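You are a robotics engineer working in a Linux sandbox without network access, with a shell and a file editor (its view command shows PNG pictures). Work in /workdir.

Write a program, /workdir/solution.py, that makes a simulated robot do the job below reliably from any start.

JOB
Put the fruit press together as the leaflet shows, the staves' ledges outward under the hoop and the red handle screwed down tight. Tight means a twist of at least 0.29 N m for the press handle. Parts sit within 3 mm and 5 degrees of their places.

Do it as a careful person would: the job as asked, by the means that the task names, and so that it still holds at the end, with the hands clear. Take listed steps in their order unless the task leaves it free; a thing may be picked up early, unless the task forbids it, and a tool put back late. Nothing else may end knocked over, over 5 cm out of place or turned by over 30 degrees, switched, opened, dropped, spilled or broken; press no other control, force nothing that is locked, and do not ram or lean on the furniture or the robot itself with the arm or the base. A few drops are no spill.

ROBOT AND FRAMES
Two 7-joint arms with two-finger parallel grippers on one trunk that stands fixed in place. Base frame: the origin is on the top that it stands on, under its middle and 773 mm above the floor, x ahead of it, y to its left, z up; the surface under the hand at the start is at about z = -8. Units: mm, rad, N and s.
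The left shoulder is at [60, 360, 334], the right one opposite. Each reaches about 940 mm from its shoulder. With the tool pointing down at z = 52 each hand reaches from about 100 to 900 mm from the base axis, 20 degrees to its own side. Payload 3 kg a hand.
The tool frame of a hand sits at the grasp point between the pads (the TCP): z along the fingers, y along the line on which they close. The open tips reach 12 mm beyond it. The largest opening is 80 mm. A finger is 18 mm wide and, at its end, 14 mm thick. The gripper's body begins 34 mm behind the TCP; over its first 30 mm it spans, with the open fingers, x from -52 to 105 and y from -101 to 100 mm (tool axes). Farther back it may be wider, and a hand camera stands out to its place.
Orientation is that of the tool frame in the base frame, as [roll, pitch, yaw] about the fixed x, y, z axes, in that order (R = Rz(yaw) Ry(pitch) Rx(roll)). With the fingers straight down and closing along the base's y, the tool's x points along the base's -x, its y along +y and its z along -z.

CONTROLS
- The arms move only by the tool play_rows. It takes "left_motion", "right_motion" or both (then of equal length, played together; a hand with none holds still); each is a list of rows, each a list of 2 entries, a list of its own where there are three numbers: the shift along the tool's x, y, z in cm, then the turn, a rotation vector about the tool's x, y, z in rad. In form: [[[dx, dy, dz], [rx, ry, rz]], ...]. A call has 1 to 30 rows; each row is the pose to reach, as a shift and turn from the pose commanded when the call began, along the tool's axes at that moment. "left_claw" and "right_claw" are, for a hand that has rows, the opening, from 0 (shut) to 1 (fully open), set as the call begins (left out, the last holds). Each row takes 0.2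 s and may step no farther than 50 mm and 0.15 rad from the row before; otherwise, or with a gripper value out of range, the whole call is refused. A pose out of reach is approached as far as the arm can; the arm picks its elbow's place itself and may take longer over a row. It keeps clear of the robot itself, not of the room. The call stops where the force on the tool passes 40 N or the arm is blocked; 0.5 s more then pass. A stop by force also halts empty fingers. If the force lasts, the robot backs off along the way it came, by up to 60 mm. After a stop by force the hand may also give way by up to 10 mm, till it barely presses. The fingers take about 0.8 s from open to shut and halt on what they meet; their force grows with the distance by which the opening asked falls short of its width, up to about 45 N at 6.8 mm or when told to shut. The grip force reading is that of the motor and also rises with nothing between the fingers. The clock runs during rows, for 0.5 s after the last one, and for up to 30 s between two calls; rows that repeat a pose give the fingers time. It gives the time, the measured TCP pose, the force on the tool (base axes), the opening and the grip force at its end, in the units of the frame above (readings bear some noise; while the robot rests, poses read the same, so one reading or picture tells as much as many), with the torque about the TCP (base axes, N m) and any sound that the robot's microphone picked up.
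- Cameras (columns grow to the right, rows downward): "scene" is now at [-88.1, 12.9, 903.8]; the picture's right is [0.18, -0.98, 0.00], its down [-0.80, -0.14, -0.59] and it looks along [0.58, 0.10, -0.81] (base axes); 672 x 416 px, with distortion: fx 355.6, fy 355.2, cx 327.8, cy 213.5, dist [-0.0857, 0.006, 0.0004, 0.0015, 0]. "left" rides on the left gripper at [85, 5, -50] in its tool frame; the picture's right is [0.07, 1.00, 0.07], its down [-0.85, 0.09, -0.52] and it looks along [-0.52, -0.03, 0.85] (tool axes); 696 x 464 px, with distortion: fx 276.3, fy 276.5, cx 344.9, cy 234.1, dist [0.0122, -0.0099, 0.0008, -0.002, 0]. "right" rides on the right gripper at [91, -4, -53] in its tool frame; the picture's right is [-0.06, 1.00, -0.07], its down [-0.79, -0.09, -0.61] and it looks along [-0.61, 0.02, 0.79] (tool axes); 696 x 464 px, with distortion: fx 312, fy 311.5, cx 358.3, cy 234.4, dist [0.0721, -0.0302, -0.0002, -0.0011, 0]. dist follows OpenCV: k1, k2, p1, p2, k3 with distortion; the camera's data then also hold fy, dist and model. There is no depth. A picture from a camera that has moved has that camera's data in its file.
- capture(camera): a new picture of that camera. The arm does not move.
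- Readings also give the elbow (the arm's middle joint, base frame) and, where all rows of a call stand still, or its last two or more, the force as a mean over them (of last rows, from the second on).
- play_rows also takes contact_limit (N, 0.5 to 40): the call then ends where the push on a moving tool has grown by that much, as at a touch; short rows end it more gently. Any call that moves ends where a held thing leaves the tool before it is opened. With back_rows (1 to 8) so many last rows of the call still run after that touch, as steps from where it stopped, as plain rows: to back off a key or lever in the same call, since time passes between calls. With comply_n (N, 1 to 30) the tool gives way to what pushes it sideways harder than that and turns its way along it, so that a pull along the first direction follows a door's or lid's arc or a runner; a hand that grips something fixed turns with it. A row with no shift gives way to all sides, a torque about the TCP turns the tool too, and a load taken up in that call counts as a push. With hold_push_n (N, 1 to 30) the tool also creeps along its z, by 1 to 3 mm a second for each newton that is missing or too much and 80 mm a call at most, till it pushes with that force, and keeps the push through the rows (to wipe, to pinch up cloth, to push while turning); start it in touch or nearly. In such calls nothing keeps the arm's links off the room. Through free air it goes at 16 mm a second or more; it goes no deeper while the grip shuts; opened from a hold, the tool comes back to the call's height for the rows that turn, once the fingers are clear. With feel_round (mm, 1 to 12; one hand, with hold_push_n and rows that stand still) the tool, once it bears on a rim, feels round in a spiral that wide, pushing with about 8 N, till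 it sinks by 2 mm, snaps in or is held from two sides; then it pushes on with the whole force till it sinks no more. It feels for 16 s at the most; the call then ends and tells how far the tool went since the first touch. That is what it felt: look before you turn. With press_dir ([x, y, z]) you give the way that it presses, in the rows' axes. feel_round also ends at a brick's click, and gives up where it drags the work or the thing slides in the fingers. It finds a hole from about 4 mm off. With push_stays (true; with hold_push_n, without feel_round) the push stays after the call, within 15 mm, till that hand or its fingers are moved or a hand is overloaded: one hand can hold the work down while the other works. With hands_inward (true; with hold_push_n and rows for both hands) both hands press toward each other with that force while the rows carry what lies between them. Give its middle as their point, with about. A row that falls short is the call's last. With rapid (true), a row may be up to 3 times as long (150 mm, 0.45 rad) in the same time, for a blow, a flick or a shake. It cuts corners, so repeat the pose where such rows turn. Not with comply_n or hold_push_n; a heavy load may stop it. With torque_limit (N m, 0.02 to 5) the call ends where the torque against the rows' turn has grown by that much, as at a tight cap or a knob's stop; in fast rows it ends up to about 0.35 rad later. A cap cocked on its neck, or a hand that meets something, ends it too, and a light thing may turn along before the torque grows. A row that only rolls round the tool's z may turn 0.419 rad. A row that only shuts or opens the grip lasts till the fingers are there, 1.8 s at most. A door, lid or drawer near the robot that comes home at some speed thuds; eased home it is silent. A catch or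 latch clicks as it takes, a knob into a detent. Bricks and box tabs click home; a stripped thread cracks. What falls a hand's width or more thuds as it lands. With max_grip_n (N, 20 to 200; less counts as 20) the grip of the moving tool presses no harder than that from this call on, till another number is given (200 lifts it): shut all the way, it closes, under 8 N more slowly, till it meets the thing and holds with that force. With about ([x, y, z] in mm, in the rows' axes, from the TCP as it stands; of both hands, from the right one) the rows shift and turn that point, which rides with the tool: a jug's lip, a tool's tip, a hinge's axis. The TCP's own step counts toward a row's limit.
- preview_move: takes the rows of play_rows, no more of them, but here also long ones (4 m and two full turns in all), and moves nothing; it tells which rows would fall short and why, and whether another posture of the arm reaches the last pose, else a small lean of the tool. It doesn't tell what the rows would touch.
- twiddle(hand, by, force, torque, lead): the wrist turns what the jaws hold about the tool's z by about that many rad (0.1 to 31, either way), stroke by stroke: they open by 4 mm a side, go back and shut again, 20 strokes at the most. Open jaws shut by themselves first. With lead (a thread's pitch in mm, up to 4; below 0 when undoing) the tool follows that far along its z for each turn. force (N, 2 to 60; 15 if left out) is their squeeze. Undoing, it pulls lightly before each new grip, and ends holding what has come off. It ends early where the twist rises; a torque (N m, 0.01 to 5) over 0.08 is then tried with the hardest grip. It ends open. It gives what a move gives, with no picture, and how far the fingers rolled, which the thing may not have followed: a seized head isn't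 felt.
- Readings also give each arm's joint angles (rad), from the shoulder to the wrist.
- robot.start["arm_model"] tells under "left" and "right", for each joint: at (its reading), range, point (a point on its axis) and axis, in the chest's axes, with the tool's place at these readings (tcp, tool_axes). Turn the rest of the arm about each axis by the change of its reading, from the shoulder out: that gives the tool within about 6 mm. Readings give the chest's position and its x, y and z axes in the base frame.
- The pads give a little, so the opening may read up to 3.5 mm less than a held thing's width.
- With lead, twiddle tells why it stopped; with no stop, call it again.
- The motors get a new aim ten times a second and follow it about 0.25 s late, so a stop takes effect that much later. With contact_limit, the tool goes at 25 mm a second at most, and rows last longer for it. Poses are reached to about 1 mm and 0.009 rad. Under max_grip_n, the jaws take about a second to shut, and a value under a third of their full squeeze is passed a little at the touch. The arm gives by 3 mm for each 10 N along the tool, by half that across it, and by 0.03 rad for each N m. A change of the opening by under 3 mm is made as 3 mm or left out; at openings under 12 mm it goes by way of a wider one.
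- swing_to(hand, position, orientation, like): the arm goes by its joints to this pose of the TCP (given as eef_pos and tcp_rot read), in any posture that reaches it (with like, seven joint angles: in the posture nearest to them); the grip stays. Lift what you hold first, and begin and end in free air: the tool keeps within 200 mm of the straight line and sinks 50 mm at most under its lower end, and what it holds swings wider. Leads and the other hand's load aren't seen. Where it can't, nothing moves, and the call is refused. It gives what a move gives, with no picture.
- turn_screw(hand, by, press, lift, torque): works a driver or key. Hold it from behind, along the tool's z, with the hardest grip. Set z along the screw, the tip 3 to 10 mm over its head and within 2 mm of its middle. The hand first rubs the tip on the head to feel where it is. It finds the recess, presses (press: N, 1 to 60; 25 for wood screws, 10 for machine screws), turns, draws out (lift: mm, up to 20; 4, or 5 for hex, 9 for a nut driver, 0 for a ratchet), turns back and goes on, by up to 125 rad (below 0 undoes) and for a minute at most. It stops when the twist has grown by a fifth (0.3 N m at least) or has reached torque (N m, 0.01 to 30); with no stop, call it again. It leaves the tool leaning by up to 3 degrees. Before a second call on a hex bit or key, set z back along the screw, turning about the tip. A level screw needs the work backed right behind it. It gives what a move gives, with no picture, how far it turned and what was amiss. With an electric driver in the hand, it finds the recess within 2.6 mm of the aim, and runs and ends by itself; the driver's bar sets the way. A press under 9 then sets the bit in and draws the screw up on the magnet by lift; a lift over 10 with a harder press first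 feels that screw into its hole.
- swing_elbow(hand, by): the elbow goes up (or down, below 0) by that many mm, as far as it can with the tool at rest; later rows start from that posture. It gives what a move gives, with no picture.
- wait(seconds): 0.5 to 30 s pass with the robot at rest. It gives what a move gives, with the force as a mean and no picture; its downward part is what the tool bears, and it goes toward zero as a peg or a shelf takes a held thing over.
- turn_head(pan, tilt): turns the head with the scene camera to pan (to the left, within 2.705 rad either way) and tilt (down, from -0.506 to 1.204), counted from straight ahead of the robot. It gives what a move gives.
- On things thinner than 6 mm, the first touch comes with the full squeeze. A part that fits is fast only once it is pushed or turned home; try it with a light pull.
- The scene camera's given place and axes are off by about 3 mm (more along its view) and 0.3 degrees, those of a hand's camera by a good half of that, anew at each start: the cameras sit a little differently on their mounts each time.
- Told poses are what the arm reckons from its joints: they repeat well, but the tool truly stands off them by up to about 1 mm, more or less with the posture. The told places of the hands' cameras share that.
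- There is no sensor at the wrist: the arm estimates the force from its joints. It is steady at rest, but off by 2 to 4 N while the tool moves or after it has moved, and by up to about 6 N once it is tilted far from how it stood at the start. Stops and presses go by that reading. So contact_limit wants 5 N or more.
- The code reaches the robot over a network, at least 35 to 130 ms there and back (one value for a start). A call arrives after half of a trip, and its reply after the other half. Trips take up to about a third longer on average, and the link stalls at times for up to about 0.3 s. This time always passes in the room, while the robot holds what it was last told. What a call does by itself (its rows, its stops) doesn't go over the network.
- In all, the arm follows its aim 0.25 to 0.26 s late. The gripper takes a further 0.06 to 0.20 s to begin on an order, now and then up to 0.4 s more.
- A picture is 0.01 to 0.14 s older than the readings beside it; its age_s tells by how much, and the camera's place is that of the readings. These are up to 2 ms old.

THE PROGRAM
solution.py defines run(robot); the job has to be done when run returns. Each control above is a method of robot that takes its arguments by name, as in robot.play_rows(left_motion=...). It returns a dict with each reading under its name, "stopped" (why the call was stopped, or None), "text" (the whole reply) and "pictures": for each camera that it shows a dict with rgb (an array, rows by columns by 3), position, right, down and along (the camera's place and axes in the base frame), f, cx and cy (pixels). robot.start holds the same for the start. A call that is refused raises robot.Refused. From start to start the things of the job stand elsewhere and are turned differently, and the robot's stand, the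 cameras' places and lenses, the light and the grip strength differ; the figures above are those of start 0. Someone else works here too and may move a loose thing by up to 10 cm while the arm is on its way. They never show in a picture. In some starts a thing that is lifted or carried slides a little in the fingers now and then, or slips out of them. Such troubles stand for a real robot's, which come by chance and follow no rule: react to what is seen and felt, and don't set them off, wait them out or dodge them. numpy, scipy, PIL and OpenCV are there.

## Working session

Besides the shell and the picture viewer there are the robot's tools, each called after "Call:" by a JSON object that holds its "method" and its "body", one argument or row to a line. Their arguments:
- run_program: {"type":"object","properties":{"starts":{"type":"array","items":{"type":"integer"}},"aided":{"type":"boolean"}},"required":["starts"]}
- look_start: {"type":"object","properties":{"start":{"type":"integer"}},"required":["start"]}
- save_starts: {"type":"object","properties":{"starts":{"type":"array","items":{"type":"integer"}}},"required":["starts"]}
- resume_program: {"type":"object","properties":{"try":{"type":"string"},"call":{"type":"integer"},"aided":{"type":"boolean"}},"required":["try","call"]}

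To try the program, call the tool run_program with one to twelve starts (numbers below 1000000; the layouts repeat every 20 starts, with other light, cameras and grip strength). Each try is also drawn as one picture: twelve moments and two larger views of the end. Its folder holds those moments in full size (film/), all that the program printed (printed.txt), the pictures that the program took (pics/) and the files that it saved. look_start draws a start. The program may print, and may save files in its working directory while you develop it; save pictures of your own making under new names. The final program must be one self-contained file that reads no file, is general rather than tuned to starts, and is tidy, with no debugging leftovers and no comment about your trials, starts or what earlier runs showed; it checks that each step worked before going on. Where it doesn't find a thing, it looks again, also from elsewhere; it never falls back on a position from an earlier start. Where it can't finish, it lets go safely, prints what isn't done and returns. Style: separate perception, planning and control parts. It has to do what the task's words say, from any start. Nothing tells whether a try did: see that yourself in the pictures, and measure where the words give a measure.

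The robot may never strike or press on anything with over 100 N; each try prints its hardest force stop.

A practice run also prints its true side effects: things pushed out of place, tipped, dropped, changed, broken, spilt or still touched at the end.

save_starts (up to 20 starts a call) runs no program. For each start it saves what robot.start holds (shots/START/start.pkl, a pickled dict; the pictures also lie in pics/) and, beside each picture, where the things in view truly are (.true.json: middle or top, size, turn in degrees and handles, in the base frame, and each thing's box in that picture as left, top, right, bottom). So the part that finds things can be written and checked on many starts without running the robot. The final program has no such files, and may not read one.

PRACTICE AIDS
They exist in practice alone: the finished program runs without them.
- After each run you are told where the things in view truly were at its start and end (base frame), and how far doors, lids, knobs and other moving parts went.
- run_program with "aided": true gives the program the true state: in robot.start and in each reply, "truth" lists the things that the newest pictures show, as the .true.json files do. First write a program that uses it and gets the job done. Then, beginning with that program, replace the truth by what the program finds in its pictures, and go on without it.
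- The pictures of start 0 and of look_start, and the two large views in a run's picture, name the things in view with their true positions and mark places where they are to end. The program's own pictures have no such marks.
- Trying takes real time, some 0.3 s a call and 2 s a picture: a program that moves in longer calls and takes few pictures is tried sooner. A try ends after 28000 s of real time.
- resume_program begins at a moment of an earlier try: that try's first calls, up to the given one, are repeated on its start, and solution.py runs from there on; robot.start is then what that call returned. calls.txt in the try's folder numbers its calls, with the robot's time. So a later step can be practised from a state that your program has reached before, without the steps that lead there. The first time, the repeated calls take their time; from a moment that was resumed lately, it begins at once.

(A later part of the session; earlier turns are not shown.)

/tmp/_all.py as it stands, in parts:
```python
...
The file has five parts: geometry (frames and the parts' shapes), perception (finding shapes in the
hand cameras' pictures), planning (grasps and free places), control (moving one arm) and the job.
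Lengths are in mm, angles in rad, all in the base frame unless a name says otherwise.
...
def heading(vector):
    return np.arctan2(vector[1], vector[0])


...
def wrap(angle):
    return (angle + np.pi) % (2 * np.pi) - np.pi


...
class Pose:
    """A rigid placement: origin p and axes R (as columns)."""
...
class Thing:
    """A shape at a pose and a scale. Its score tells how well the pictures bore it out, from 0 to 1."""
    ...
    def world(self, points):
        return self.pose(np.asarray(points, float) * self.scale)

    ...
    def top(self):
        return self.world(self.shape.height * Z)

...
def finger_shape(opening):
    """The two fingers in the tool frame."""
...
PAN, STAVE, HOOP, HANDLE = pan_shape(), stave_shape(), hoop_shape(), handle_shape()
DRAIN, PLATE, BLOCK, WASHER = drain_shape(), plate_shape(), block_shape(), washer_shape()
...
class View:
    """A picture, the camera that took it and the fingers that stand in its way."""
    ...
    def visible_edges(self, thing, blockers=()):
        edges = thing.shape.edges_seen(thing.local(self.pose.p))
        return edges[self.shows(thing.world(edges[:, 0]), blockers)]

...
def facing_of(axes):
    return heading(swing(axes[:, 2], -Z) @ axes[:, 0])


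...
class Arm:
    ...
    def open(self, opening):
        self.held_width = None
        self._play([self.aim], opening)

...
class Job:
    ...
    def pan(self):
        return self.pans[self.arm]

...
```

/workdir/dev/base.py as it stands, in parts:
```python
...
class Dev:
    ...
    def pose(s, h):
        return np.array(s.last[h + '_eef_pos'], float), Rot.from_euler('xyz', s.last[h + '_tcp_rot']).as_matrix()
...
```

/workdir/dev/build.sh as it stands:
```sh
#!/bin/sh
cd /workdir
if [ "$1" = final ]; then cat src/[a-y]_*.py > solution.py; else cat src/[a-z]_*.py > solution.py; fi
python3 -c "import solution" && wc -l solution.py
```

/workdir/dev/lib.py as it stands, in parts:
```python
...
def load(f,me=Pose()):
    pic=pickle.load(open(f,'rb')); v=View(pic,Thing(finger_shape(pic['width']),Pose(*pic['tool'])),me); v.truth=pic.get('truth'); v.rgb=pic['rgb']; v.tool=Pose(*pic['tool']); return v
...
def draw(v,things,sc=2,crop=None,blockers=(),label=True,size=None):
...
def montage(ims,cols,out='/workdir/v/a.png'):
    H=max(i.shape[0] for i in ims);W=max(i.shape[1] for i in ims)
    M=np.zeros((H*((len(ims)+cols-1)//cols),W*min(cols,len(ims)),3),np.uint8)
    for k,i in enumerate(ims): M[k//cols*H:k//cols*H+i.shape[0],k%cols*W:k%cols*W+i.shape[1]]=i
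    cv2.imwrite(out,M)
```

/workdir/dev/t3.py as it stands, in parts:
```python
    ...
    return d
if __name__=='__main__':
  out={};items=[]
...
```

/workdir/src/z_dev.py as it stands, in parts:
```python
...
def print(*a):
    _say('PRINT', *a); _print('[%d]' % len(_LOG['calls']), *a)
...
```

Call:
{"method": "run_program", "body": {
  "starts": [0,3],
  "aided": true
}}

```text
start 0: the program ran to its end; ended at 34 s after 18 calls; force stops 0; side effects: none; picture: runs/013_start0/film.png
truly, at the start (base frame, mm): fruit press pan middle [571.0, 49.0, 67.0], turned 111.0 degrees; press drain plate middle [552.0, 426.0, 28.0], turned -160.0 degrees; press stave middle [409.0, -303.0, 41.0], turned 84.0 degrees; press stave middle [400.0, -226.0, 41.0], turned 93.0 degrees; press stave middle [399.0, -159.0, 41.0], turned 81.0 degrees; press stave middle [477.0, -318.0, 41.0], turned 88.0 degrees; press stave middle [512.0, -237.0, 41.0], turned 86.0 degrees; press stave middle [468.0, -151.0, 41.0], turned 107.0 degrees; press stave middle [556.0, -312.0, 41.0], turned 102.0 degrees; press stave middle [586.0, -241.0, 41.0], turned 92.0 degrees; press stave middle [551.0, -154.0, 41.0], turned 95.0 degrees; press stave middle [661.0, -226.0, 41.0], turned 101.0 degrees; press hoop middle [376.0, 427.0, 6.0], turned -153.0 degrees; pressing plate middle [527.0, 293.0, 13.0], turned 2.0 degrees; round press block middle [666.0, 306.0, 6.0], turned -122.0 degrees; round press block middle [537.0, 525.0, 3.0], turned -147.0 degrees
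truly, at the end (base frame, mm): fruit press pan middle [571.0, 49.0, 67.0], turned 111.0 degrees; press drain plate middle [552.0, 426.0, 28.0], turned -160.0 degrees; press stave middle [409.0, -303.0, 41.0], turned 84.0 degrees; press stave middle [400.0, -226.0, 41.0], turned 93.0 degrees; press stave middle [399.0, -159.0, 41.0], turned 81.0 degrees; press stave middle [477.0, -318.0, 41.0], turned 88.0 degrees; press stave middle [512.0, -237.0, 41.0], turned 86.0 degrees; press stave middle [468.0, -151.0, 41.0], turned 107.0 degrees; press stave middle [556.0, -312.0, 41.0], turned 102.0 degrees; press stave middle [586.0, -241.0, 41.0], turned 92.0 degrees; press stave middle [551.0, -154.0, 41.0], turned 95.0 degrees; press stave middle [661.0, -226.0, 41.0], turned 101.0 degrees; press hoop middle [376.0, 427.0, 6.0], turned -153.0 degrees; pressing plate middle [527.0, 293.0, 13.0], turned 2.0 degrees; round press block middle [666.0, 306.0, 6.0], turned -122.0 degrees; round press block middle [537.0, 525.0, 3.0], turned -147.0 degrees
[16] drain plate: the left arm fell short: out of reach
1269, in run
    try: _run(_Proxy(robot))
         ~~~~^^^^^^^^^^^^^^^
  File "solution.py", line 1213, in run
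    job.build()
    ~~~~~~~~~^^
  File "solution.py", line 1204, in build
    self.recover(shape)
    ~~~~~~~~~~~~^^^^^^^
  File "solution.py", line 1192, in recover
    self.arm.rise(self.safe_height)
                  ^^^^^^^^^^^^^^^^
  File "solution.py", line 947, in safe_height
    return self.pan.top[2] + 45
           ^^^^^^^^
  File "solution.py", line 939, in pan
    return self.pans[self.arm]
           ~~~~~~~~~^^^^^^^^^^
KeyError: <<run_path>.Arm object at 0x7f4b8eaba120>

last step 0 calls 18 real 27

start 3: the program ran to its end; ended at 34 s after 18 calls; force stops 0; side effects: none; picture: runs/013_start3/film.png
truly, at the start (base frame, mm): fruit press pan middle [509.0, 59.0, 69.0], turned 86.0 degrees; press drain plate middle [580.0, 394.0, 29.0], turned 137.0 degrees; press stave middle [397.0, -326.0, 43.0], turned 83.0 degrees; press stave middle [400.0, -240.0, 43.0], turned 98.0 degrees; press stave middle [435.0, -172.0, 43.0], turned 86.0 degrees; press stave middle [473.0, -341.0, 43.0], turned 92.0 degrees; press stave middle [510.0, -251.0, 43.0], turned 92.0 degrees; press stave middle [481.0, -176.0, 43.0], turned 85.0 degrees; press stave middle [566.0, -334.0, 43.0], turned 88.0 degrees; press stave middle [548.0, -269.0, 43.0], turned 86.0 degrees; press stave middle [588.0, -166.0, 43.0], turned 95.0 degrees; press stave middle [629.0, -256.0, 43.0], turned 88.0 degrees; press hoop middle [376.0, 404.0, 6.0], turned -160.0 degrees; pressing plate middle [467.0, 281.0, 14.0], turned 112.0 degrees; round press block middle [643.0, 248.0, 7.0], turned 90.0 degrees; round press block middle [641.0, 317.0, 7.0], turned 94.0 degrees
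truly, at the end (base frame, mm): fruit press pan middle [509.0, 59.0, 69.0], turned 86.0 degrees; press drain plate middle [580.0, 394.0, 29.0], turned 137.0 degrees; press stave middle [397.0, -326.0, 43.0], turned 83.0 degrees; press stave middle [400.0, -240.0, 43.0], turned 98.0 degrees; press stave middle [435.0, -172.0, 43.0], turned 86.0 degrees; press stave middle [473.0, -341.0, 43.0], turned 92.0 degrees; press stave middle [510.0, -251.0, 43.0], turned 92.0 degrees; press stave middle [481.0, -176.0, 43.0], turned 85.0 degrees; press stave middle [566.0, -334.0, 43.0], turned 88.0 degrees; press stave middle [548.0, -269.0, 43.0], turned 86.0 degrees; press stave middle [588.0, -166.0, 43.0], turned 95.0 degrees; press stave middle [629.0, -256.0, 43.0], turned 88.0 degrees; press hoop middle [376.0, 404.0, 6.0], turned -160.0 degrees; pressing plate middle [467.0, 281.0, 14.0], turned 112.0 degrees; round press block middle [643.0, 248.0, 7.0], turned 90.0 degrees; round press block middle [641.0, 317.0, 7.0], turned 94.0 degrees
[16] drain plate: the left arm fell short: out of reach
1269, in run
    try: _run(_Proxy(robot))
         ~~~~^^^^^^^^^^^^^^^
  File "solution.py", line 1213, in run
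    job.build()
    ~~~~~~~~~^^
  File "solution.py", line 1204, in build
    self.recover(shape)
    ~~~~~~~~~~~~^^^^^^^
  File "solution.py", line 1192, in recover
    self.arm.rise(self.safe_height)
                  ^^^^^^^^^^^^^^^^
  File "solution.py", line 947, in safe_height
    return self.pan.top[2] + 45
           ^^^^^^^^
  File "solution.py", line 939, in pan
    return self.pans[self.arm]
           ~~~~~~~~~^^^^^^^^^^
KeyError: <<run_path>.Arm object at 0x7fc1f92be120>

last step 0 calls 18 real 27
```

```bash
cd /workdir; head -19 runs/013_start0/log.txt; python3 - <<'E'
import pickle,numpy as np
L=pickle.load(open('runs/013_start0/log.pkl','rb'))
for h in ('left','right'): print(L['start']['arm_model'][h])
print(L['calls'][15][2]['text'])
E
```

```text
[0] STEP 0 drain plate
[1]    play_ r 15 {} t=4 [469.7, -500.2, 330.5] [-3.138, 0.004, -1.573] F [-1.0, 1.1, -0.8] Tz 0.12 w 80.0 0.1 q [0.1, -0.4, -0.4, 2.4, -0.2, 1.1, -1.8] 
[2]    play_ r 2 {} t=5 [469.8, -500.0, 330.4] [-3.138, 0.003, -1.574] F [-0.9, 1.1, -1.1] Tz 0.13 w 80.0 0.0 q [0.1, -0.4, -0.4, 2.4, -0.2, 1.1, -1.8] 
[3]    play_ l 18 {'left_claw': 1.0} t=9 [513.2, -56.0, 332.6] [-3.14, -0.433, 1.568] F [0.9, 1.9, -0.5] Tz -0.03 w 80.0 0.0 q [0.5, 0.4, 0.4, 1.5, -0.4, 1.6, -0.6] 
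[4]    play_ l 2 {} t=10 [513.4, -55.7, 332.7] [-3.14, -0.433, 1.569] F [1.1, 1.7, -0.5] Tz -0.02 w 80.0 0.0 q [0.5, 0.4, 0.4, 1.5, -0.4, 1.6, -0.6] 
[5] capture left
[6]    play_ l 14 {'left_claw': 1.0} t=15 [611.5, 33.4, 229.6] [3.14, -0.382, 3.002] F [-0.2, -0.1, -0.5] Tz 0.11 w 80.0 0.0 q [0.4, 0.6, 0.2, 1.4, 0.0, 1.5, 0.4] 
[7]    play_ l 3 {} t=16 [611.4, 33.3, 192.4] [3.138, -0.382, 2.998] F [0.9, 0.2, -0.2] Tz 0.09 w 80.0 0.0 q [0.4, 0.7, 0.2, 1.4, 0.0, 1.4, 0.4] 
[8] capture left
[9]    play_ l 20 {'left_claw': 1.0} t=21 [558.1, 119.7, 229.9] [3.137, 0.318, 1.569] F [-0.5, -0.3, 0.1] Tz 0.01 w 80.0 0.1 q [0.0, 0.1, 0.4, 2.3, 0.4, 0.7, -1.5] 
[10]    play_ l 3 {} t=22 [558.2, 120.0, 182.6] [-3.142, 0.316, 1.569] F [0.2, 0.1, -0.5] Tz 0.11 w 80.0 0.0 q [0.0, 0.2, 0.4, 2.3, 0.4, 0.6, -1.5] 
[11] capture left
[12]    play_ l 17 {'left_claw': 1.0} t=26 [571.2, 53.4, 230.1] [-3.138, 0.021, 0.101] F [0.9, 1.1, -0.6] Tz 0.19 w 80.0 0.1 q [0.1, 0.3, 0.5, 2.0, -0.2, 0.9, -2.4] 
[13]    play_ l 4 {} t=28 [571.4, 53.7, 166.1] [-3.138, 0.021, 0.103] F [-1.5, -0.2, -0.4] Tz 0.19 w 80.0 0.1 q [0.1, 0.4, 0.4, 2.0, -0.2, 0.8, -2.4] 
[14] capture left
[15]    play_ l 20 {'left_claw': 1.0} t=33 [561.8, 53.6, 265.2] [-3.141, -0.087, -1.812] F [0.3, 0.8, -1.1] Tz 0.15 w 80.0 0.1 q [-0.6, 1.7, 1.9, 1.9, -1.5, 1.9, -3.6] 
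[16]    play_ l 20 {'left_claw': 1.0} t=33 [561.1, 52.7, 265.4] [-3.141, -0.086, -1.812] F [0.8, 0.7, -0.6] Tz -0.06 w 80.0 0.0 q [-0.6, 1.7, 1.9, 1.9, -1.5, 1.9, -3.6] 
[16] PRINT drain plate: the left arm fell short: out of reach
[17] capture left
{'at': [0.07051, -0.01169, 0.01414, 2.14658, 0.0, 1.00705, 0.0843], 'range': [[-2.86234, 2.86234], [-1.72788, 1.72788], [-2.86234, 2.86234], [0.10472, 3.03687], [-2.86234, 2.86234], [-0.57596, 3.12414], [-3.64774, 2.07694]], 'point': [[60.0, 360.0, 0.0], [60.0, 360.0, 0.0], [56.3, 360.3, 316.0], [138.5, 353.3, 317.0], [505.8, 322.1, 181.4], [505.8, 322.1, 181.4], [593.5, 314.7, 74.3]], 'axis': [[0.0, 0.0, -1.0], [0.0704, 0.9975, 0.0], [0.0116, -0.0008, -0.9999], [0.0846, 0.9964, 0.0002], [-0.842, 0.0714, 0.5347], [0.0846, 0.9964, 0.0001], [0.0004, -0.0002, 1.0]], 'slides': [False, False, False, False, False, False, False], 'tcp': [593.4, 314.7, -25.7], 'tool_axes': [[-1.0, 0.0003, 0.0004], [0.0003, 1.0, 0.0002], [-0.0004, 0.0002, -1.0]]}
{'at': [0.2351, -0.08849, 0.10996, 2.34328, 0.01379, 0.88436, 0.33545], 'range': [[-2.86234, 2.86234], [-1.72788, 1.72788], [-2.86234, 2.86234], [0.10472, 3.03687], [-2.86234, 2.86234], [-0.57596, 3.12414], [-3.64774, 2.07694]], 'point': [[60.0, -360.0, 0.0], [60.0, -360.0, 0.0], [32.9, -366.5, 314.8], [110.2, -338.7, 322.0], [439.9, -222.2, 143.2], [439.9, -222.2, 143.2], [523.1, -193.0, 36.3]], 'axis': [[0.0, 0.0, 1.0], [-0.2329, 0.9725, 0.0], [-0.0859, -0.0206, 0.9961], [-0.3378, 0.9412, -0.0097], [0.7313, 0.2559, -0.6323], [-0.3295, 0.9441, 0.001], [0.0015, 0.0016, -1.0]], 'slides': [False, False, False, False, False, False, False], 'tcp': [523.3, -192.9, -63.7], 'tool_axes': [[-1.0, -0.0003, -0.0015], [-0.0003, 1.0, 0.0016], [0.0015, 0.0016, -1.0]]}
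clock: 33.4
left_eef_pos: [561.1, 52.7, 265.4]
left_tcp_rot: [-3.141, -0.086, -1.812]
left_contact_force: [0.8, 0.7, -0.6]
left_torque: [0.0, 0.28, -0.06]
left_width: 80.0
left_finger_force: 0.0
left_joint angles: [-0.59, 1.721, 1.944, 1.915, -1.546, 1.897, -3.644]
left_elbow: [366.2, 473.0, 317.1]
left hand out of reach, approached as far as the arm can: row 1 (row 1: joint 2, 7 at its end (1 is at the shoulder); short by 2.0 mm and 0.14 rad)
right_eef_pos: [470.0, -500.0, 330.0]
right_tcp_rot: [-3.138, 0.003, -1.574]
right_contact_force: [-1.0, 1.3, -0.7]
right_torque: [-0.03, -0.23, 0.11]
right_width: 80.0
right_finger_force: 0.1
right_joint angles: [0.145, -0.38, -0.445, 2.438, -0.18, 1.054, -1.752]
right_elbow: [18.0, -402.0, 655.1]
left joints allow a turn about the tool's z of: [0.0, -5.76]
chest position: [-0.2, -0.0, 333.9]
chest axes: [[1.0, 0.0, 0.0], [0.0, 1.0, 0.0], [0.0, 0.0, 1.0]]
head pan, tilt: [0.178, 0.944]
```

```bash
cd /workdir; cat > dev/sub.py <<'E'
def sub(f,*pairs):
    p='/workdir/src/'+[x for x in __import__('os').listdir('/workdir/src') if x.startswith(f+'_')][0]; s=open(p).read()
    for a,b in zip(pairs[::2],pairs[1::2]):
        assert s.count(a)==1,(s.count(a),a); s=s.replace(a,b)
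    open(p,'w').write(s)
E
cd dev; python3 - <<'E'
from sub import sub
sub('f',"self.side * np.pi - self.joints[6]","self.side * (np.pi + self.joints[6])",
"wrist = self.side * np.pi / 4 - wrap(facing_of(self.pose.R) - easiest)","wrist = self.side * wrap(facing_of(self.pose.R) - easiest) - np.pi / 4",
"azimuth, easiest = heading(","azimuth, easiest = -self.side * heading(")
sub('g',"return self.pan.top[2] + 45","return self.pan.top[2] + 45 if self.arm in self.pans else 230",
'''        height = self.safe_height if self.arm in self.pans else 230
''','',"slant, distance), height, opening=80)","slant, distance), self.safe_height, opening=80)")
E
./build.sh
```

```text
1272 solution.py
```

Call:
{"method": "run_program", "body": {
  "starts": [0,3,5],
  "aided": true
}}

```text
start 0: the program ran to its end; ended at 82 s after 45 calls; force stops 0; side effects: none; picture: runs/014_start0/film.png
truly, at the start (base frame, mm): fruit press pan middle [571.0, 49.0, 67.0], turned 111.0 degrees; press drain plate middle [552.0, 426.0, 28.0], turned -160.0 degrees; press stave middle [409.0, -303.0, 41.0], turned 84.0 degrees; press stave middle [400.0, -226.0, 41.0], turned 93.0 degrees; press stave middle [399.0, -159.0, 41.0], turned 81.0 degrees; press stave middle [477.0, -318.0, 41.0], turned 88.0 degrees; press stave middle [512.0, -237.0, 41.0], turned 86.0 degrees; press stave middle [468.0, -151.0, 41.0], turned 107.0 degrees; press stave middle [556.0, -312.0, 41.0], turned 102.0 degrees; press stave middle [586.0, -241.0, 41.0], turned 92.0 degrees; press stave middle [551.0, -154.0, 41.0], turned 95.0 degrees; press stave middle [661.0, -226.0, 41.0], turned 101.0 degrees; press hoop middle [376.0, 427.0, 6.0], turned -153.0 degrees; pressing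 plate middle [527.0, 293.0, 13.0], turned 2.0 degrees; round press block middle [666.0, 306.0, 6.0], turned -122.0 degrees; round press block middle [537.0, 525.0, 3.0], turned -147.0 degrees
truly, at the end (base frame, mm): fruit press pan middle [571.0, 49.0, 67.0], turned 111.0 degrees; press drain plate middle [565.0, 48.0, 33.0], turned -156.0 degrees; press stave middle [409.0, -303.0, 41.0], turned 84.0 degrees; press stave middle [400.0, -226.0, 41.0], turned 93.0 degrees; press stave middle [399.0, -159.0, 41.0], turned 81.0 degrees; press stave middle [477.0, -318.0, 41.0], turned 88.0 degrees; press stave middle [512.0, -237.0, 41.0], turned 86.0 degrees; press stave middle [468.0, -151.0, 41.0], turned 107.0 degrees; press stave middle [556.0, -312.0, 41.0], turned 102.0 degrees; press stave middle [586.0, -241.0, 41.0], turned 92.0 degrees; press stave middle [551.0, -154.0, 41.0], turned 95.0 degrees; press stave middle [661.0, -226.0, 41.0], turned 101.0 degrees; press hoop middle [376.0, 427.0, 6.0], turned -153.0 degrees; pressing plate middle [527.0, 293.0, 13.0], turned 2.0 degrees; round press block middle [666.0, 306.0, 6.0], turned -122.0 degrees; round press block middle [537.0, 525.0, 3.0], turned -147.0 degrees
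[43] stave: the right arm fell short: out of reach
y: _run(_Proxy(robot))
         ~~~~^^^^^^^^^^^^^^^
  File "solution.py", line 1212, in run
    job.build()
    ~~~~~~~~~^^
  File "solution.py", line 1203, in build
    self.recover(shape)
    ~~~~~~~~~~~~^^^^^^^
  File "solution.py", line 1192, in recover
    self.survey(shape)
    ~~~~~~~~~~~^^^^^^^
  File "solution.py", line 997, in survey
    centre = self.pan.pose.p + (shift[0], (300 + shift[1]) * self.arm.side, 0)
             ^^^^^^^^
  File "solution.py", line 939, in pan
    return self.pans[self.arm]
           ~~~~~~~~~^^^^^^^^^^
KeyError: <<run_path>.Arm object at 0x7fd40dcf0cd0>

last step 1 calls 45 real 76

start 3: the program ran to its end; ended at 278 s after 170 calls; force stops 0; side effects: press stave is still touched; picture: runs/014_start3/film.png
truly, at the start (base frame, mm): fruit press pan middle [509.0, 59.0, 69.0], turned 86.0 degrees; press drain plate middle [580.0, 394.0, 29.0], turned 137.0 degrees; press stave middle [397.0, -326.0, 43.0], turned 83.0 degrees; press stave middle [400.0, -240.0, 43.0], turned 98.0 degrees; press stave middle [435.0, -172.0, 43.0], turned 86.0 degrees; press stave middle [473.0, -341.0, 43.0], turned 92.0 degrees; press stave middle [510.0, -251.0, 43.0], turned 92.0 degrees; press stave middle [481.0, -176.0, 43.0], turned 85.0 degrees; press stave middle [566.0, -334.0, 43.0], turned 88.0 degrees; press stave middle [548.0, -269.0, 43.0], turned 86.0 degrees; press stave middle [588.0, -166.0, 43.0], turned 95.0 degrees; press stave middle [629.0, -256.0, 43.0], turned 88.0 degrees; press hoop middle [376.0, 404.0, 6.0], turned -160.0 degrees; pressing plate middle [467.0, 281.0, 14.0], turned 112.0 degrees; round press block middle [643.0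, 248.0, 7.0], turned 90.0 degrees; round press block middle [641.0, 317.0, 7.0], turned 94.0 degrees
truly, at the end (base frame, mm): fruit press pan middle [509.0, 59.0, 69.0], turned 86.0 degrees; press drain plate middle [503.0, 59.0, 34.0], turned 136.0 degrees; press stave middle [397.0, -326.0, 43.0], turned 83.0 degrees; press stave middle [400.0, -240.0, 43.0], turned 98.0 degrees; press stave middle [435.0, -172.0, 43.0], turned 86.0 degrees; press stave middle [473.0, -341.0, 43.0], turned 92.0 degrees; press stave middle [471.0, -510.0, 289.0], turned -1.0 degrees; press stave middle [481.0, -176.0, 43.0], turned 85.0 degrees; press stave middle [453.0, 47.0, 47.0], turned -76.0 degrees; press stave middle [470.0, 20.0, 47.0], turned -40.0 degrees; press stave middle [456.0, 79.0, 47.0], turned -112.0 degrees; press stave middle [477.0, 103.0, 47.0], turned -148.0 degrees; press hoop middle [376.0, 404.0, 6.0], turned -160.0 degrees; pressing plate middle [467.0, 281.0, 14.0], turned 112.0 degrees; round press block middle [643.0, 248.0, 7.0], turned 90.0 degrees; round press block middle [641.0, 317.0, 7.0], turned 94.0 degrees
[30] drain plate: it slipped out of the fingers
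[157] NOT SEATED 0.36618404996440657 [ 1.41  1.4  -2.54]
[167] stave: the pan is not where it was
[168] Stopped: stuck. Not done: stave, stave, stave, stave, stave, stave, hoop, pressing plate, block, block, washer, handle
last step 5 calls 170 real 271

start 5: the program ran to its end; ended at 265 s after 169 calls; force stops 0; side effects: press stave is still touched; picture: runs/014_start5/film.png
truly, at the start (base frame, mm): fruit press pan middle [523.0, 70.0, 70.0], turned 105.0 degrees; press drain plate middle [496.0, 453.0, 29.0], turned -22.0 degrees; press stave middle [407.0, -341.0, 43.0], turned 103.0 degrees; press stave middle [394.0, -249.0, 43.0], turned 98.0 degrees; press stave middle [432.0, -151.0, 43.0], turned 80.0 degrees; press stave middle [483.0, -333.0, 43.0], turned 95.0 degrees; press stave middle [476.0, -254.0, 43.0], turned 103.0 degrees; press stave middle [478.0, -159.0, 43.0], turned 94.0 degrees; press stave middle [557.0, -317.0, 43.0], turned 101.0 degrees; press stave middle [559.0, -234.0, 43.0], turned 86.0 degrees; press stave middle [553.0, -164.0, 43.0], turned 77.0 degrees; press stave middle [635.0, -226.0, 43.0], turned 96.0 degrees; press hoop middle [383.0, 383.0, 5.0], turned -69.0 degrees; pressing plate middle [497.0, 307.0, 13.0], turned 70.0 degrees; round press block middle [598.0, 286.0, 5.0], turned -121.0 degrees; round press block middle [593.0, 357.0, 5.0], turned 53.0 degrees
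truly, at the end (base frame, mm): fruit press pan middle [523.0, 70.0, 70.0], turned 105.0 degrees; press drain plate middle [517.0, 69.0, 34.0], turned -17.0 degrees; press stave middle [407.0, -341.0, 43.0], turned 103.0 degrees; press stave middle [394.0, -249.0, 43.0], turned 98.0 degrees; press stave middle [432.0, -151.0, 43.0], turned 80.0 degrees; press stave middle [531.0, 16.0, 48.0], turned 14.0 degrees; press stave middle [476.0, -254.0, 43.0], turned 103.0 degrees; press stave middle [470.0, -510.0, 286.0], turned 0.0 degrees; press stave middle [498.0, 18.0, 48.0], turned -21.0 degrees; press stave middle [463.0, 71.0, 48.0], turned -93.0 degrees; press stave middle [472.0, 39.0, 48.0], turned -57.0 degrees; press stave middle [475.0, 102.0, 48.0], turned -129.0 degrees; press hoop middle [383.0, 383.0, 5.0], turned -69.0 degrees; pressing plate middle [497.0, 307.0, 13.0], turned 70.0 degrees; round press block middle [598.0, 286.0, 5.0], turned -121.0 degrees; round press block middle [593.0, 357.0, 5.0], turned 53.0 degrees
[148] stave: the pan is not where it was
[166] stave: the pan is not where it was
[167] Stopped: stuck. Not done: stave, stave, stave, stave, stave, stave, hoop, pressing plate, block, block, washer, handle
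last step 5 calls 169 real 263
```

```bash
cd /workdir; cat > dev/L.py <<'E'
from lib import *
SH={s.name:s for s in (PAN,STAVE,HOOP,HANDLE,DRAIN,PLATE,BLOCK,WASHER)}
def T(t): return Thing(SH[t[0]],Pose(t[1],t[2]),t[3],t[4])
class Log:
    def __init__(s,name):
        s.d=name if '/' in name else '/workdir/runs/%s_start%s'%tuple(name.split('_')); s.name=s.d.split('/')[-1].replace('start',''); s.L=pickle.load(open(s.d+'/log.pkl','rb')); s.calls=s.L['calls']; s.fits=s.L['fits']; s.c={}
    def view(s,n):
        if n not in s.c:
            h,p,R,w,mp,mR=s.L['views'][n]; o=s.calls[n-1][2]; pic=dict(o['pictures'][h]); pic['rgb']=cv2.imread(s.d+'/c%04d.png'%n)[:,:,::-1]
            v=View(pic,Thing(finger_shape(w),Pose(p,R)),Pose(mp,mR)); v.n=n; v.rgb=pic['rgb']; v.tool=Pose(p,R); v.truth=o.get('truth'); v.hand=h
            if len(s.c)>12: s.c.pop(next(iter(s.c)))
            s.c[n]=v
        return s.c[n]
    def truth(s,n): return s.calls[n-1][2].get('truth') or []
def logs(*runs): return [Log(d) for r in runs for d in sorted(glob.glob('/workdir/runs/%s_*'%r),key=lambda d:int(d.split('start')[1])) if os.path.exists(d+'/log.pkl')]
if __name__=='__main__':
    # L.py scale cols run_start:n[:crop] ...
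    sc,cols=float(sys.argv[1]),int(sys.argv[2]); ims=[]
    for a in sys.argv[3:]:
        a=a.split(':'); l=Log(a[0])
        for n in map(int,a[1].split(',')):
            v=l.view(n); F=[f for f in l.fits if n in f[2] and f[0]<=n+6 and (f[4][4]>.4 or not f[1].startswith('find')) and f[4][0] in SH]
            crop=None if len(a)<3 or not a[2] else (170,90,530,450) if a[2]=='c' else tuple(map(int,a[2].split(',')))
            P=[T(f[4]).world(v.visible_edges(T(f[4]),[T(b) for b in f[5] if b[0] in SH])[:,0]) for f in F] if len(a)<4 else []
            im=draw(v,P,sc,crop); cv2.putText(im,'%s:%d '%(a[0],n)+' '.join('%s %.2f'%(f[4][0][:3],f[4][4]) for f in F[:6]),(3,13),0,.45,(0,255,0),1); ims.append(im)
    montage(ims,cols)
E
cat > dev/lg <<'E'
#!/bin/sh
# lg run_start from to
d=/workdir/runs/$(echo $1 | sed 's/_/_start/')
awk -v a=$2 -v b=$3 '{n=substr($1,2)+0; if (n>=a && n<=b) print}' $d/log.txt | grep -v 'fit find' | sed "s/  */ /g; s/play_ //; s/'//g; s/, / /g; s/{} //; s/stopped in //" | cut -c1-${4:-210}
E
chmod +x dev/lg; dev/lg 014_0 38 43; echo; dev/lg 014_3 24 50;  dev/lg 014_3 75 125
```

```text
[38] l 19 t=72 [469.8 500.0 329.9] [3.14 0.0 1.571] F [1.1 -0.1 0.6] Tz 0.03 w 33.9 0.0 q [-0.2 -0.3 -0.1 2.4 -0.0 1.0 -1.9] 
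[39] l 2 t=73 [469.7 500.1 329.8] [3.14 0.0 1.571] F [1.2 -0.4 0.7] Tz 0.03 w 33.9 0.0 q [-0.2 -0.3 -0.1 2.4 -0.0 1.0 -1.9] 
[40] r 19 {ight_claw: 1.0} t=77 [562.3 98.4 316.4] [3.14 -0.541 -1.565] F [-1.1 1.4 2.0] Tz 0.09 w 80.0 0.0 q [0.8 0.8 0.2 0.9 -0.5 1.9 -0.7] 
[41] r 2 t=78 [562.4 98.0 316.6] [3.14 -0.539 -1.565] F [-0.9 1.1 2.0] Tz 0.08 w 80.0 0.0 q [0.8 0.8 0.2 0.9 -0.5 1.9 -0.7] 
[42] capture right
[43] r 14 {ight_claw: 1.0} t=81 [575.9 82.6 288.3] [-3.14 -0.524 -2.027] F [1.3 0.8 1.4] Tz 0.1 w 80.0 0.0 q [0.7 1.1 0.1 0.4 -0.3 2.1 -0.4] 
[43] PRINT stave: the right arm fell short: out of reach

[24] l 6 {left_claw: 0.45} t=46 [579.4 394.1 188.9] [-3.142 0.002 0.525] F [0.9 0.6 2.3] Tz 0.05 w 36.5 0.0 q [0.1 0.1 -0.2 2.3 0.0 0.7 -2.7] 
[25] l 6 t=47 [579.0 394.0 81.0] [-3.142 0.002 0.525] F [0.3 0.2 3.2] Tz 0.01 w 36.5 0.0 q [0.1 0.4 -0.1 2.3 0.1 0.5 -2.8] 
[26] capture left
[26] fit look_closely drain plate 0.74 [579.58 394.07 -0.81] moved [-0.25 -0.06 -0.27] tilt 0.0 yaw 0.0
[26] fit look_closely drain plate 0.72 [579.47 393.96 -0.92] moved [-0.1 -0.1 -0.11] tilt 0.0 yaw 0.0
[27] l 2 t=48 [579.1 394.5 73.8] [3.14 0.002 0.525] F [-1.2 1.0 3.3] Tz 0.05 w 36.5 0.1 q [0.1 0.4 -0.1 2.3 0.1 0.4 -2.8] 
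[28] l 7 {act_limit: 7} t=51 [578.9 394.4 52.6] [-3.142 0.002 0.525] F [0.4 0.2 3.9] Tz 0.02 w 36.5 0.0 q [0.0 0.4 -0.1 2.3 0.1 0.4 -2.8] 
[29] l 1 {left_claw: 0.0} t=52 [578.9 394.3 52.7] [3.14 0.002 0.525] F [0.4 -0.1 4.2] Tz 0.01 w 20.5 34.4 q [0.0 0.4 -0.1 2.3 0.1 0.4 -2.8] 
[30] l 18 t=53 [579.0 394.2 169.6] [3.14 0.0 0.525] F [0.1 1.1 2.5] Tz -0.1 w 0.0 24.1 q [0.0 0.2 -0.1 2.3 0.0 0.7 -2.7] row 5 (left hand): the held thing left the tool; the commanded pose is now the measured o
[30] PRINT drain plate: it slipped out of the fingers
[31] capture left
[32] l 1 {left_claw: 0.12} t=54 [578.7 394.4 169.3] [-3.142 0.002 0.525] F [0.9 1.1 2.1] Tz -0.04 w 9.9 0.1 q [0.0 0.2 -0.1 2.3 0.0 0.7 -2.7] 
[33] l 1 t=55 [578.4 394.5 188.7] [-3.142 0.003 0.525] F [0.3 1.7 3.0] Tz -0.1 w 9.9 0.0 q [0.0 0.1 -0.1 2.3 0.0 0.7 -2.7] 
[34] l 8 {left_claw: 1.0} t=58 [431.3 382.7 292.4] [3.138 -0.347 0.501] F [0.2 1.7 2.7] Tz 0.03 w 79.8 0.1 q [0.0 -0.7 -0.0 2.9 -0.3 0.6 -2.4] 
[35] l 2 t=59 [431.3 382.7 292.3] [3.138 -0.347 0.501] F [0.1 1.7 2.6] Tz 0.05 w 79.8 0.2 q [0.0 -0.7 -0.0 2.9 -0.3 0.6 -2.4] 
[36] capture left
[37] l 8 {left_claw: 1.0} t=62 [594.5 411.2 291.6] [-3.14 -0.147 0.499] F [0.7 -0.4 1.7] Tz 0.02 w 79.8 0.0 q [0.1 -0.0 -0.2 2.3 -0.1 0.8 -2.7] 
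[38] l 2 t=63 [594.0 411.6 291.7] [-3.14 -0.147 0.499] F [1.2 -0.7 1.8] Tz 0.04 w 79.8 0.0 q [0.1 -0.0 -0.2 2.3 -0.1 0.8 -2.7] 
[39] capture left
[39] STEP 0 drain plate
[40] l 6 {left_claw: 0.45} t=70 [580.8 393.0 188.2] [-3.138 0.0 0.52] F [0.6 0.6 1.7] Tz 0.0 w 36.5 0.2 q [0.1 0.1 -0.1 2.3 0.0 0.7 -2.7] 
[41] l 6 t=72 [581.3 393.2 81.0] [-3.138 0.0 0.52] F [0.4 0.6 1.4] Tz 0.0 w 36.5 0.0 q [0.1 0.4 -0.1 2.3 0.1 0.5 -2.7] 
[42] capture left
[42] fit look_closely drain plate 0.75 [581.29 392.72 -0.54] moved [-0.19 0.03 -0.1 ] tilt 0.1 yaw -0.0
[42] fit look_closely drain plate 0.73 [581.35 392.81 -0.46] moved [0.05 0.1 0.08] tilt 0.0 yaw -0.0
[43] l 2 t=73 [581.4 393.3 73.8] [-3.138 0.0 0.52] F [0.6 0.5 2.9] Tz 0.06 w 36.5 0.1 q [0.0 0.4 -0.1 2.3 0.1 0.4 -2.7] 
[44] l 7 {act_limit: 7} t=75 [581.3 392.8 52.8] [-3.138 0.0 0.52] F [1.1 0.2 2.0] Tz 0.07 w 36.5 0.0 q [0.0 0.4 -0.1 2.3 0.1 0.4 -2.7] 
[45] l 1 {left_claw: 0.0} t=76 [581.3 392.8 52.9] [-3.138 0.0 0.52] F [1.2 0.3 2.1] Tz 0.09 w 20.1 34.1 q [0.0 0.4 -0.1 2.3 0.1 0.4 -2.7] 
[46] l 18 t=80 [502.8 59.6 219.0] [-3.136 0.0 0.599] F [1.4 0.1 1.5] Tz -0.03 w 20.1 34.3 q [0.4 0.1 0.2 2.2 -0.0 0.8 -1.9] 
[47] l 2 t=81 [502.6 59.8 218.9] [-3.136 0.0 0.601] F [1.1 0.2 1.5] Tz -0.03 w 20.1 33.5 q [0.4 0.1 0.2 2.2 -0.0 0.8 -1.9] 
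[48] capture left
[48] fit fit_held drain plate 0.65 [502.21 60.34 165.35] moved [-0.56 -0.38 -0.25] tilt 0.1 yaw 7.2
[48] fit fit_held drain plate 0.61 [503.18 60.94 166.01] moved [0.38 0.13 0.31] tilt 0.1 yaw 5.9
[48] fit track_pan pan 0.86 [502.97 59.59 -7.73] moved [ 0.25 -0.03 0. ] tilt 0.0 yaw -4.1
[49] l 2 t=82 [503.1 59.4 200.4] [-3.136 0.0 0.601] F [-0.1 1.5 -0.3] Tz 0.08 w 20.1 34.0 q [0.4 0.2 0.2 2.3 -0.0 0.7 -1.9] 
[50] l 23 {act_limit: 6} t=88 [502.7 59.2 113.8] [-3.136 0.0 0.601] F [0.4 0.2 0.8] Tz 0.09 w 20.1 34.2 q [0.4 0.3 0.2 2.3 -0.1 0.6 -1.9] 
[75] r 2 t=129 [608.2 -223.5 279.3] [-3.138 0.295 0.098] F [1.3 0.1 -0.3] Tz -0.14 w 80.2 0.1 q [0.0 0.3 0.2 1.8 -0.0 1.4 -3.0] 
[76] capture right
[77] r 6 {ight_claw: 0.51} t=134 [629.0 -255.0 188.7] [3.14 0.162 -0.035] F [1.1 1.5 0.6] Tz 0.02 w 39.9 0.1 q [-0.0 0.4 0.2 2.0 -0.0 1.0 -2.9] 
[78] r 5 t=135 [629.5 -255.4 110.4] [3.14 0.162 -0.035] F [0.3 2.5 0.2] Tz -0.11 w 39.9 0.1 q [0.0 0.5 0.2 2.0 -0.1 0.8 -2.9] 
[79] capture right
[79] fit look_closely stave 0.77 [ 625.1 -255.82 -0.88] moved [0.25 0.05 0.18] tilt 0.0 yaw -2.2
[79] fit look_closely stave 0.82 [ 624.82 -255.69 -1.12] moved [-0.29 0.14 -0.24] tilt 0.0 yaw -2.2
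[80] r 2 t=136 [627.9 -255.5 103.6] [3.14 0.162 -0.035] F [1.6 0.5 0.3] Tz 0.06 w 39.9 0.0 q [0.0 0.5 0.2 2.0 -0.1 0.8 -2.9] 
[81] r 7 {act_limit: 7} t=138 [625.1 -255.0 82.8] [3.14 0.162 -0.035] F [2.2 0.0 0.1] Tz -0.17 w 39.9 0.1 q [0.0 0.5 0.2 2.0 -0.1 0.8 -2.9] 
[82] r 1 {ight_claw: 0.0} t=140 [625.1 -255.0 82.8] [3.14 0.162 -0.043] F [2.0 0.8 0.2] Tz -0.12 w 23.6 34.7 q [0.0 0.5 0.2 2.0 -0.1 0.8 -2.9] 
[83] r 20 t=145 [501.8 -71.6 192.2] [3.14 0.162 -1.96] F [3.2 0.7 -0.7] Tz -0.03 w 23.6 34.3 q [0.3 0.1 0.2 2.4 0.1 0.5 -0.7] 
[84] r 17 t=149 [477.0 102.0 192.4] [3.138 0.162 2.128] F [1.6 3.7 -0.4] Tz -0.02 w 23.6 33.6 q [0.8 0.4 0.1 1.9 -0.2 0.9 2.0] 
[85] r 2 t=150 [476.9 102.0 192.1] [3.138 0.162 2.119] F [1.6 3.2 -0.6] Tz -0.12 w 23.6 33.4 q [0.8 0.4 0.1 1.9 -0.2 0.9 2.0] 
[86] capture right
[86] fit fit_held stave 0.65 [477.59 102.83 107.94] moved [-0.06 0.1 0.18] tilt 0.7 yaw 121.9
[86] fit fit_held stave 0.65 [477.55 102.81 107.94] moved [0.23 0.51 0.46] tilt 0.7 yaw 121.6
[86] fit track_pan pan 0.88 [503.37 59.73 -7.63] moved [0.2 0. 0. ] tilt 0.0 yaw -4.1
[87] r 6 t=152 [478.4 101.8 109.7] [-3.134 0.159 2.121] F [1.0 3.2 0.8] Tz -0.19 w 23.6 33.9 q [0.9 0.6 -0.0 1.9 -0.2 0.8 2.0] 
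[88] capture right
[88] fit fit_held stave 0.76 [477.78 102.27 26.07] moved [ 0.23 -0.09 0.38] tilt 0.4 yaw 122.0
[88] fit fit_held stave 0.76 [477.77 102.41 26.27] moved [-0.03 0.04 0.59] tilt 0.3 yaw 122.3
[88] fit track_pan pan 0.83 [503.51 59.66 -7.63] moved [ 0.18 -0.02 -0. ] tilt 0.0 yaw -3.9
[89] r 2 t=153 [478.4 101.6 106.4] [3.139 0.162 2.119] F [0.6 3.5 1.1] Tz -0.01 w 23.6 32.8 q [0.9 0.6 -0.0 1.9 -0.2 0.8 2.0] 
[90] r 6 {act_limit: 6} t=155 [477.9 102.3 103.6] [3.139 0.162 2.119] F [1.8 3.5 1.1] Tz 0.01 w 23.6 33.9 q [1.0 0.6 -0.1 1.9 -0.1 0.7 2.0] row 6 (right hand): the force on the tool changed by as much as was as
[91] r 1 t=156 [478.1 102.0 107.8] [3.139 0.162 2.119] F [2.0 4.1 -1.1] Tz -0.19 w 23.6 34.3 q [1.0 0.6 -0.1 1.9 -0.1 0.8 2.0] 
[92] r 2 t=157 [477.8 100.6 109.6] [-3.135 0.159 2.12] F [1.2 4.5 -1.2] Tz -0.13 w 23.6 34.0 q [1.0 0.6 -0.1 1.9 -0.1 0.8 2.0] 
[93] capture right
[93] fit fit_held stave 0.73 [477.24 101.19 25.93] moved [ 0.52 -0.84 0.04] tilt 0.4 yaw 121.9
[93] fit fit_held stave 0.73 [477.24 101.22 25.97] moved [ 0.46 -0.67 0.32] tilt 0.4 yaw 121.9
[93] fit track_pan pan 0.84 [503.32 59.7 -7.63] moved [ 0.13 -0.02 0. ] tilt 0.0 yaw -3.9
[94] r 2 t=158 [477.1 100.7 106.7] [-3.135 0.159 2.12] F [2.3 3.7 -0.1] Tz -0.17 w 23.6 33.7 q [1.0 0.6 -0.1 1.9 -0.1 0.8 2.0] 
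[95] r 6 {act_limit: 6} t=160 [477.6 100.6 99.9] [-3.138 0.159 2.12] F [2.0 3.6 0.2] Tz -0.06 w 23.6 34.2 q [1.0 0.6 -0.1 1.9 -0.1 0.7 2.0] 
[96] r 1 {ight_claw: 0.42} t=161 [477.6 100.6 99.9] [-3.138 0.159 2.12] F [1.1 3.3 0.3] Tz -0.08 w 33.8 0.1 q [1.0 0.6 -0.1 1.9 -0.1 0.7 2.0] 
[97] r 2 t=162 [477.7 100.6 115.1] [-3.138 0.159 2.12] F [0.4 2.5 -1.7] Tz -0.16 w 33.8 0.0 q [1.0 0.5 -0.1 1.9 -0.1 0.8 2.0] 
[98] capture right
[98] fit track_pan pan 0.85 [503.05 59.76 -7.63] moved [ 0.05 -0.02 0. ] tilt 0.0 yaw -3.9
[98] fit check_seated stave 0.76 [477. 100.91 3.55] moved [-0.02 -0.15 0.36] tilt 1.5 yaw 121.9
[98] STEP 2 stave
[99] r 20 {ight_claw: 0.51} t=167 [535.7 -36.9 188.9] [3.138 0.164 -1.969] F [1.7 2.9 -0.6] Tz 0.04 w 40.7 0.0 q [0.3 0.2 0.3 2.2 0.1 0.6 -0.7] 
[100] r 16 {ight_claw: 0.51} t=171 [588.6 -165.3 188.4] [-3.14 0.161 0.083] F [1.8 2.5 -1.8] Tz -0.02 w 40.7 0.0 q [-0.1 0.3 0.4 2.0 -0.1 1.0 -2.8] 
[101] r 5 t=172 [589.1 -165.0 110.2] [-3.138 0.161 0.083] F [0.7 1.0 0.1] Tz 0.04 w 40.7 0.1 q [-0.0 0.5 0.4 2.0 -0.2 0.8 -2.8] 
[102] capture right
[102] fit look_closely stave 0.80 [ 584.74 -166.38 -0.85] moved [-0.26 -0.22 -0.16] tilt 0.0 yaw 4.8
[102] fit look_closely stave 0.77 [ 584.43 -166.28 -1.04] moved [-0.31 0.1 -0.18] tilt 0.0 yaw 4.8
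[103] r 2 t=174 [587.5 -166.2 104.3] [-3.14 0.161 0.083] F [1.3 2.3 0.9] Tz 0.06 w 40.7 0.1 q [-0.0 0.5 0.4 2.0 -0.2 0.8 -2.8] 
[104] r 7 {act_limit: 7} t=176 [584.2 -165.9 83.6] [-3.14 0.161 0.083] F [2.3 1.5 0.9] Tz 0.11 w 40.7 0.1 q [0.0 0.5 0.3 2.1 -0.2 0.8 -2.8] 
[105] r 1 {ight_claw: 0.0} t=177 [584.2 -165.9 83.6] [-3.138 0.161 0.083] F [2.3 1.5 0.9] Tz 0.11 w 23.6 34.0 q [0.0 0.5 0.3 2.1 -0.2 0.8 -2.8] 
[106] r 20 t=182 [479.2 -30.3 192.6] [3.14 0.159 -1.786] F [1.6 -0.3 -1.9] Tz 0.08 w 23.6 34.2 q [0.3 0.1 0.4 2.4 0.1 0.6 -0.8] 
[107] r 14 t=185 [458.3 77.4 193.8] [-3.138 0.157 2.761] F [0.4 2.9 -2.0] Tz -0.1 w 23.6 34.0 q [0.7 0.3 0.2 2.1 -0.3 0.7 1.5] 
[108] r 2 t=186 [458.2 77.7 193.5] [-3.138 0.157 2.763] F [0.4 3.0 -1.9] Tz -0.1 w 23.6 33.9 q [0.7 0.3 0.2 2.1 -0.3 0.7 1.5] 
[109] capture right
[109] fit fit_held stave 0.81 [456.65 77.99 107.83] moved [-0.07 0.15 -0.14] tilt 0.9 yaw 158.4
[109] fit fit_held stave 0.81 [456.66 77.97 107.81] moved [-0.06 0.14 0.2 ] tilt 0.9 yaw 158.4
[109] fit track_pan pan 0.88 [503.04 59.5 -7.63] moved [ 0.1 -0.02 0. ] tilt 0.0 yaw -4.2
[110] r 6 t=188 [458.3 78.4 111.7] [-3.14 0.164 2.754] F [2.2 0.6 0.0] Tz -0.08 w 23.6 34.5 q [0.7 0.4 0.1 2.1 -0.4 0.6 1.6] 
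[111] capture right
[111] fit fit_held stave 0.79 [457.14 78.78 26. ] moved [ 0.68 -0.21 -0.06] tilt 0.3 yaw 157.9
[111] fit fit_held stave 0.79 [457.14 78.77 25.99] moved [ 0.55 -0.22 0.11] tilt 0.3 yaw 157.7
[111] fit track_pan pan 0.82 [503.19 59.86 -7.63] moved [0.02 0.12 0. ] tilt 0.0 yaw -4.5
[112] r 2 t=189 [459.4 78.4 109.2] [-3.14 0.165 2.743] F [1.2 1.3 0.6] Tz 0.1 w 23.6 34.6 q [0.7 0.5 0.1 2.1 -0.4 0.6 1.6] 
[113] r 6 {act_limit: 6} t=191 [459.3 78.4 103.4] [-3.134 0.166 2.745] F [0.9 0.9 2.7] Tz -0.07 w 23.6 34.8 q [0.7 0.5 0.1 2.1 -0.4 0.6 1.6] row 6 (right hand): the force on the tool changed by as much as was a
[114] r 1 t=192 [459.4 78.4 107.4] [-3.134 0.166 2.745] F [1.4 1.6 0.2] Tz 0.1 w 23.6 33.7 q [0.7 0.5 0.1 2.1 -0.4 0.6 1.6] 
[115] r 2 t=193 [459.0 78.3 111.0] [-3.134 0.166 2.745] F [1.3 1.8 -0.8] Tz -0.05 w 23.6 33.6 q [0.7 0.5 0.1 2.1 -0.4 0.6 1.6] 
[116] capture right
[116] fit fit_held stave 0.77 [458.08 78.18 25.88] moved [ 0.75 -0.26 -0.09] tilt 0.4 yaw 157.0
[116] fit fit_held stave 0.77 [458.09 78.19 25.87] moved [ 0.41 -0.11 0.32] tilt 0.5 yaw 157.2
[116] fit track_pan pan 0.83 [503.01 59.68 -7.63] moved [0.02 0.15 0. ] tilt 0.0 yaw -4.5
[117] r 2 t=194 [457.6 78.1 107.6] [3.136 0.169 2.752] F [1.5 2.3 1.0] Tz 0.1 w 23.6 33.8 q [0.7 0.5 0.1 2.1 -0.4 0.6 1.6] 
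[118] r 6 {act_limit: 6} t=196 [457.9 77.9 101.7] [3.136 0.169 2.752] F [1.4 1.7 1.9] Tz -0.09 w 23.6 34.4 q [0.7 0.5 0.1 2.1 -0.4 0.6 1.6] row 6 (right hand): the force on the tool changed by as much as was as
[119] r 1 {ight_claw: 0.42} t=197 [457.8 77.9 101.7] [3.136 0.169 2.752] F [1.1 2.4 2.1] Tz -0.12 w 33.8 0.1 q [0.7 0.5 0.1 2.1 -0.4 0.6 1.6] 
[120] r 2 t=198 [457.7 78.6 117.1] [3.136 0.169 2.752] F [1.0 2.2 -0.8] Tz -0.05 w 33.8 0.1 q [0.7 0.4 0.1 2.1 -0.4 0.6 1.6] 
[121] capture right
[121] fit track_pan pan 0.78 [503.24 60.07 -7.63] moved [0.06 0.06 0. ] tilt 0.0 yaw -4.5
[121] fit check_seated stave 0.75 [457.96 78.29 3.54] moved [-0.27 0.02 0.74] tilt 0.9 yaw 158.1
[121] STEP 3 stave
[122] r 20 {ight_claw: 0.51} t=203 [525.1 -174.8 189.5] [3.138 0.164 -1.375] F [1.2 1.3 -0.5] Tz -0.17 w 40.7 0.1 q [0.1 0.1 0.3 2.4 0.2 0.7 -1.6] 
[123] r 11 {ight_claw: 0.51} t=206 [567.1 -332.7 189.5] [3.14 0.159 -0.032] F [0.2 4.4 -1.2] Tz 0.0 w 40.7 0.0 q [-0.1 0.2 0.2 2.2 -0.0 0.9 -3.0] 
[124] r 5 t=208 [566.8 -332.5 112.5] [3.14 0.159 -0.032] F [1.9 0.3 0.8] Tz -0.04 w 40.7 0.1 q [-0.1 0.3 0.2 2.3 -0.1 0.7 -3.0] 
[125] capture right
[125] fit look_closely stave 0.72 [ 562.26 -333.33 -1.02] moved [0.28 0.04 0.17] tilt 0.0 yaw -2.6
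[125] fit look_closely stave 0.75 [ 562.7 -333.31 -0.77] moved [0.45 0.02 0.24] tilt 0.0 yaw -1.5
```

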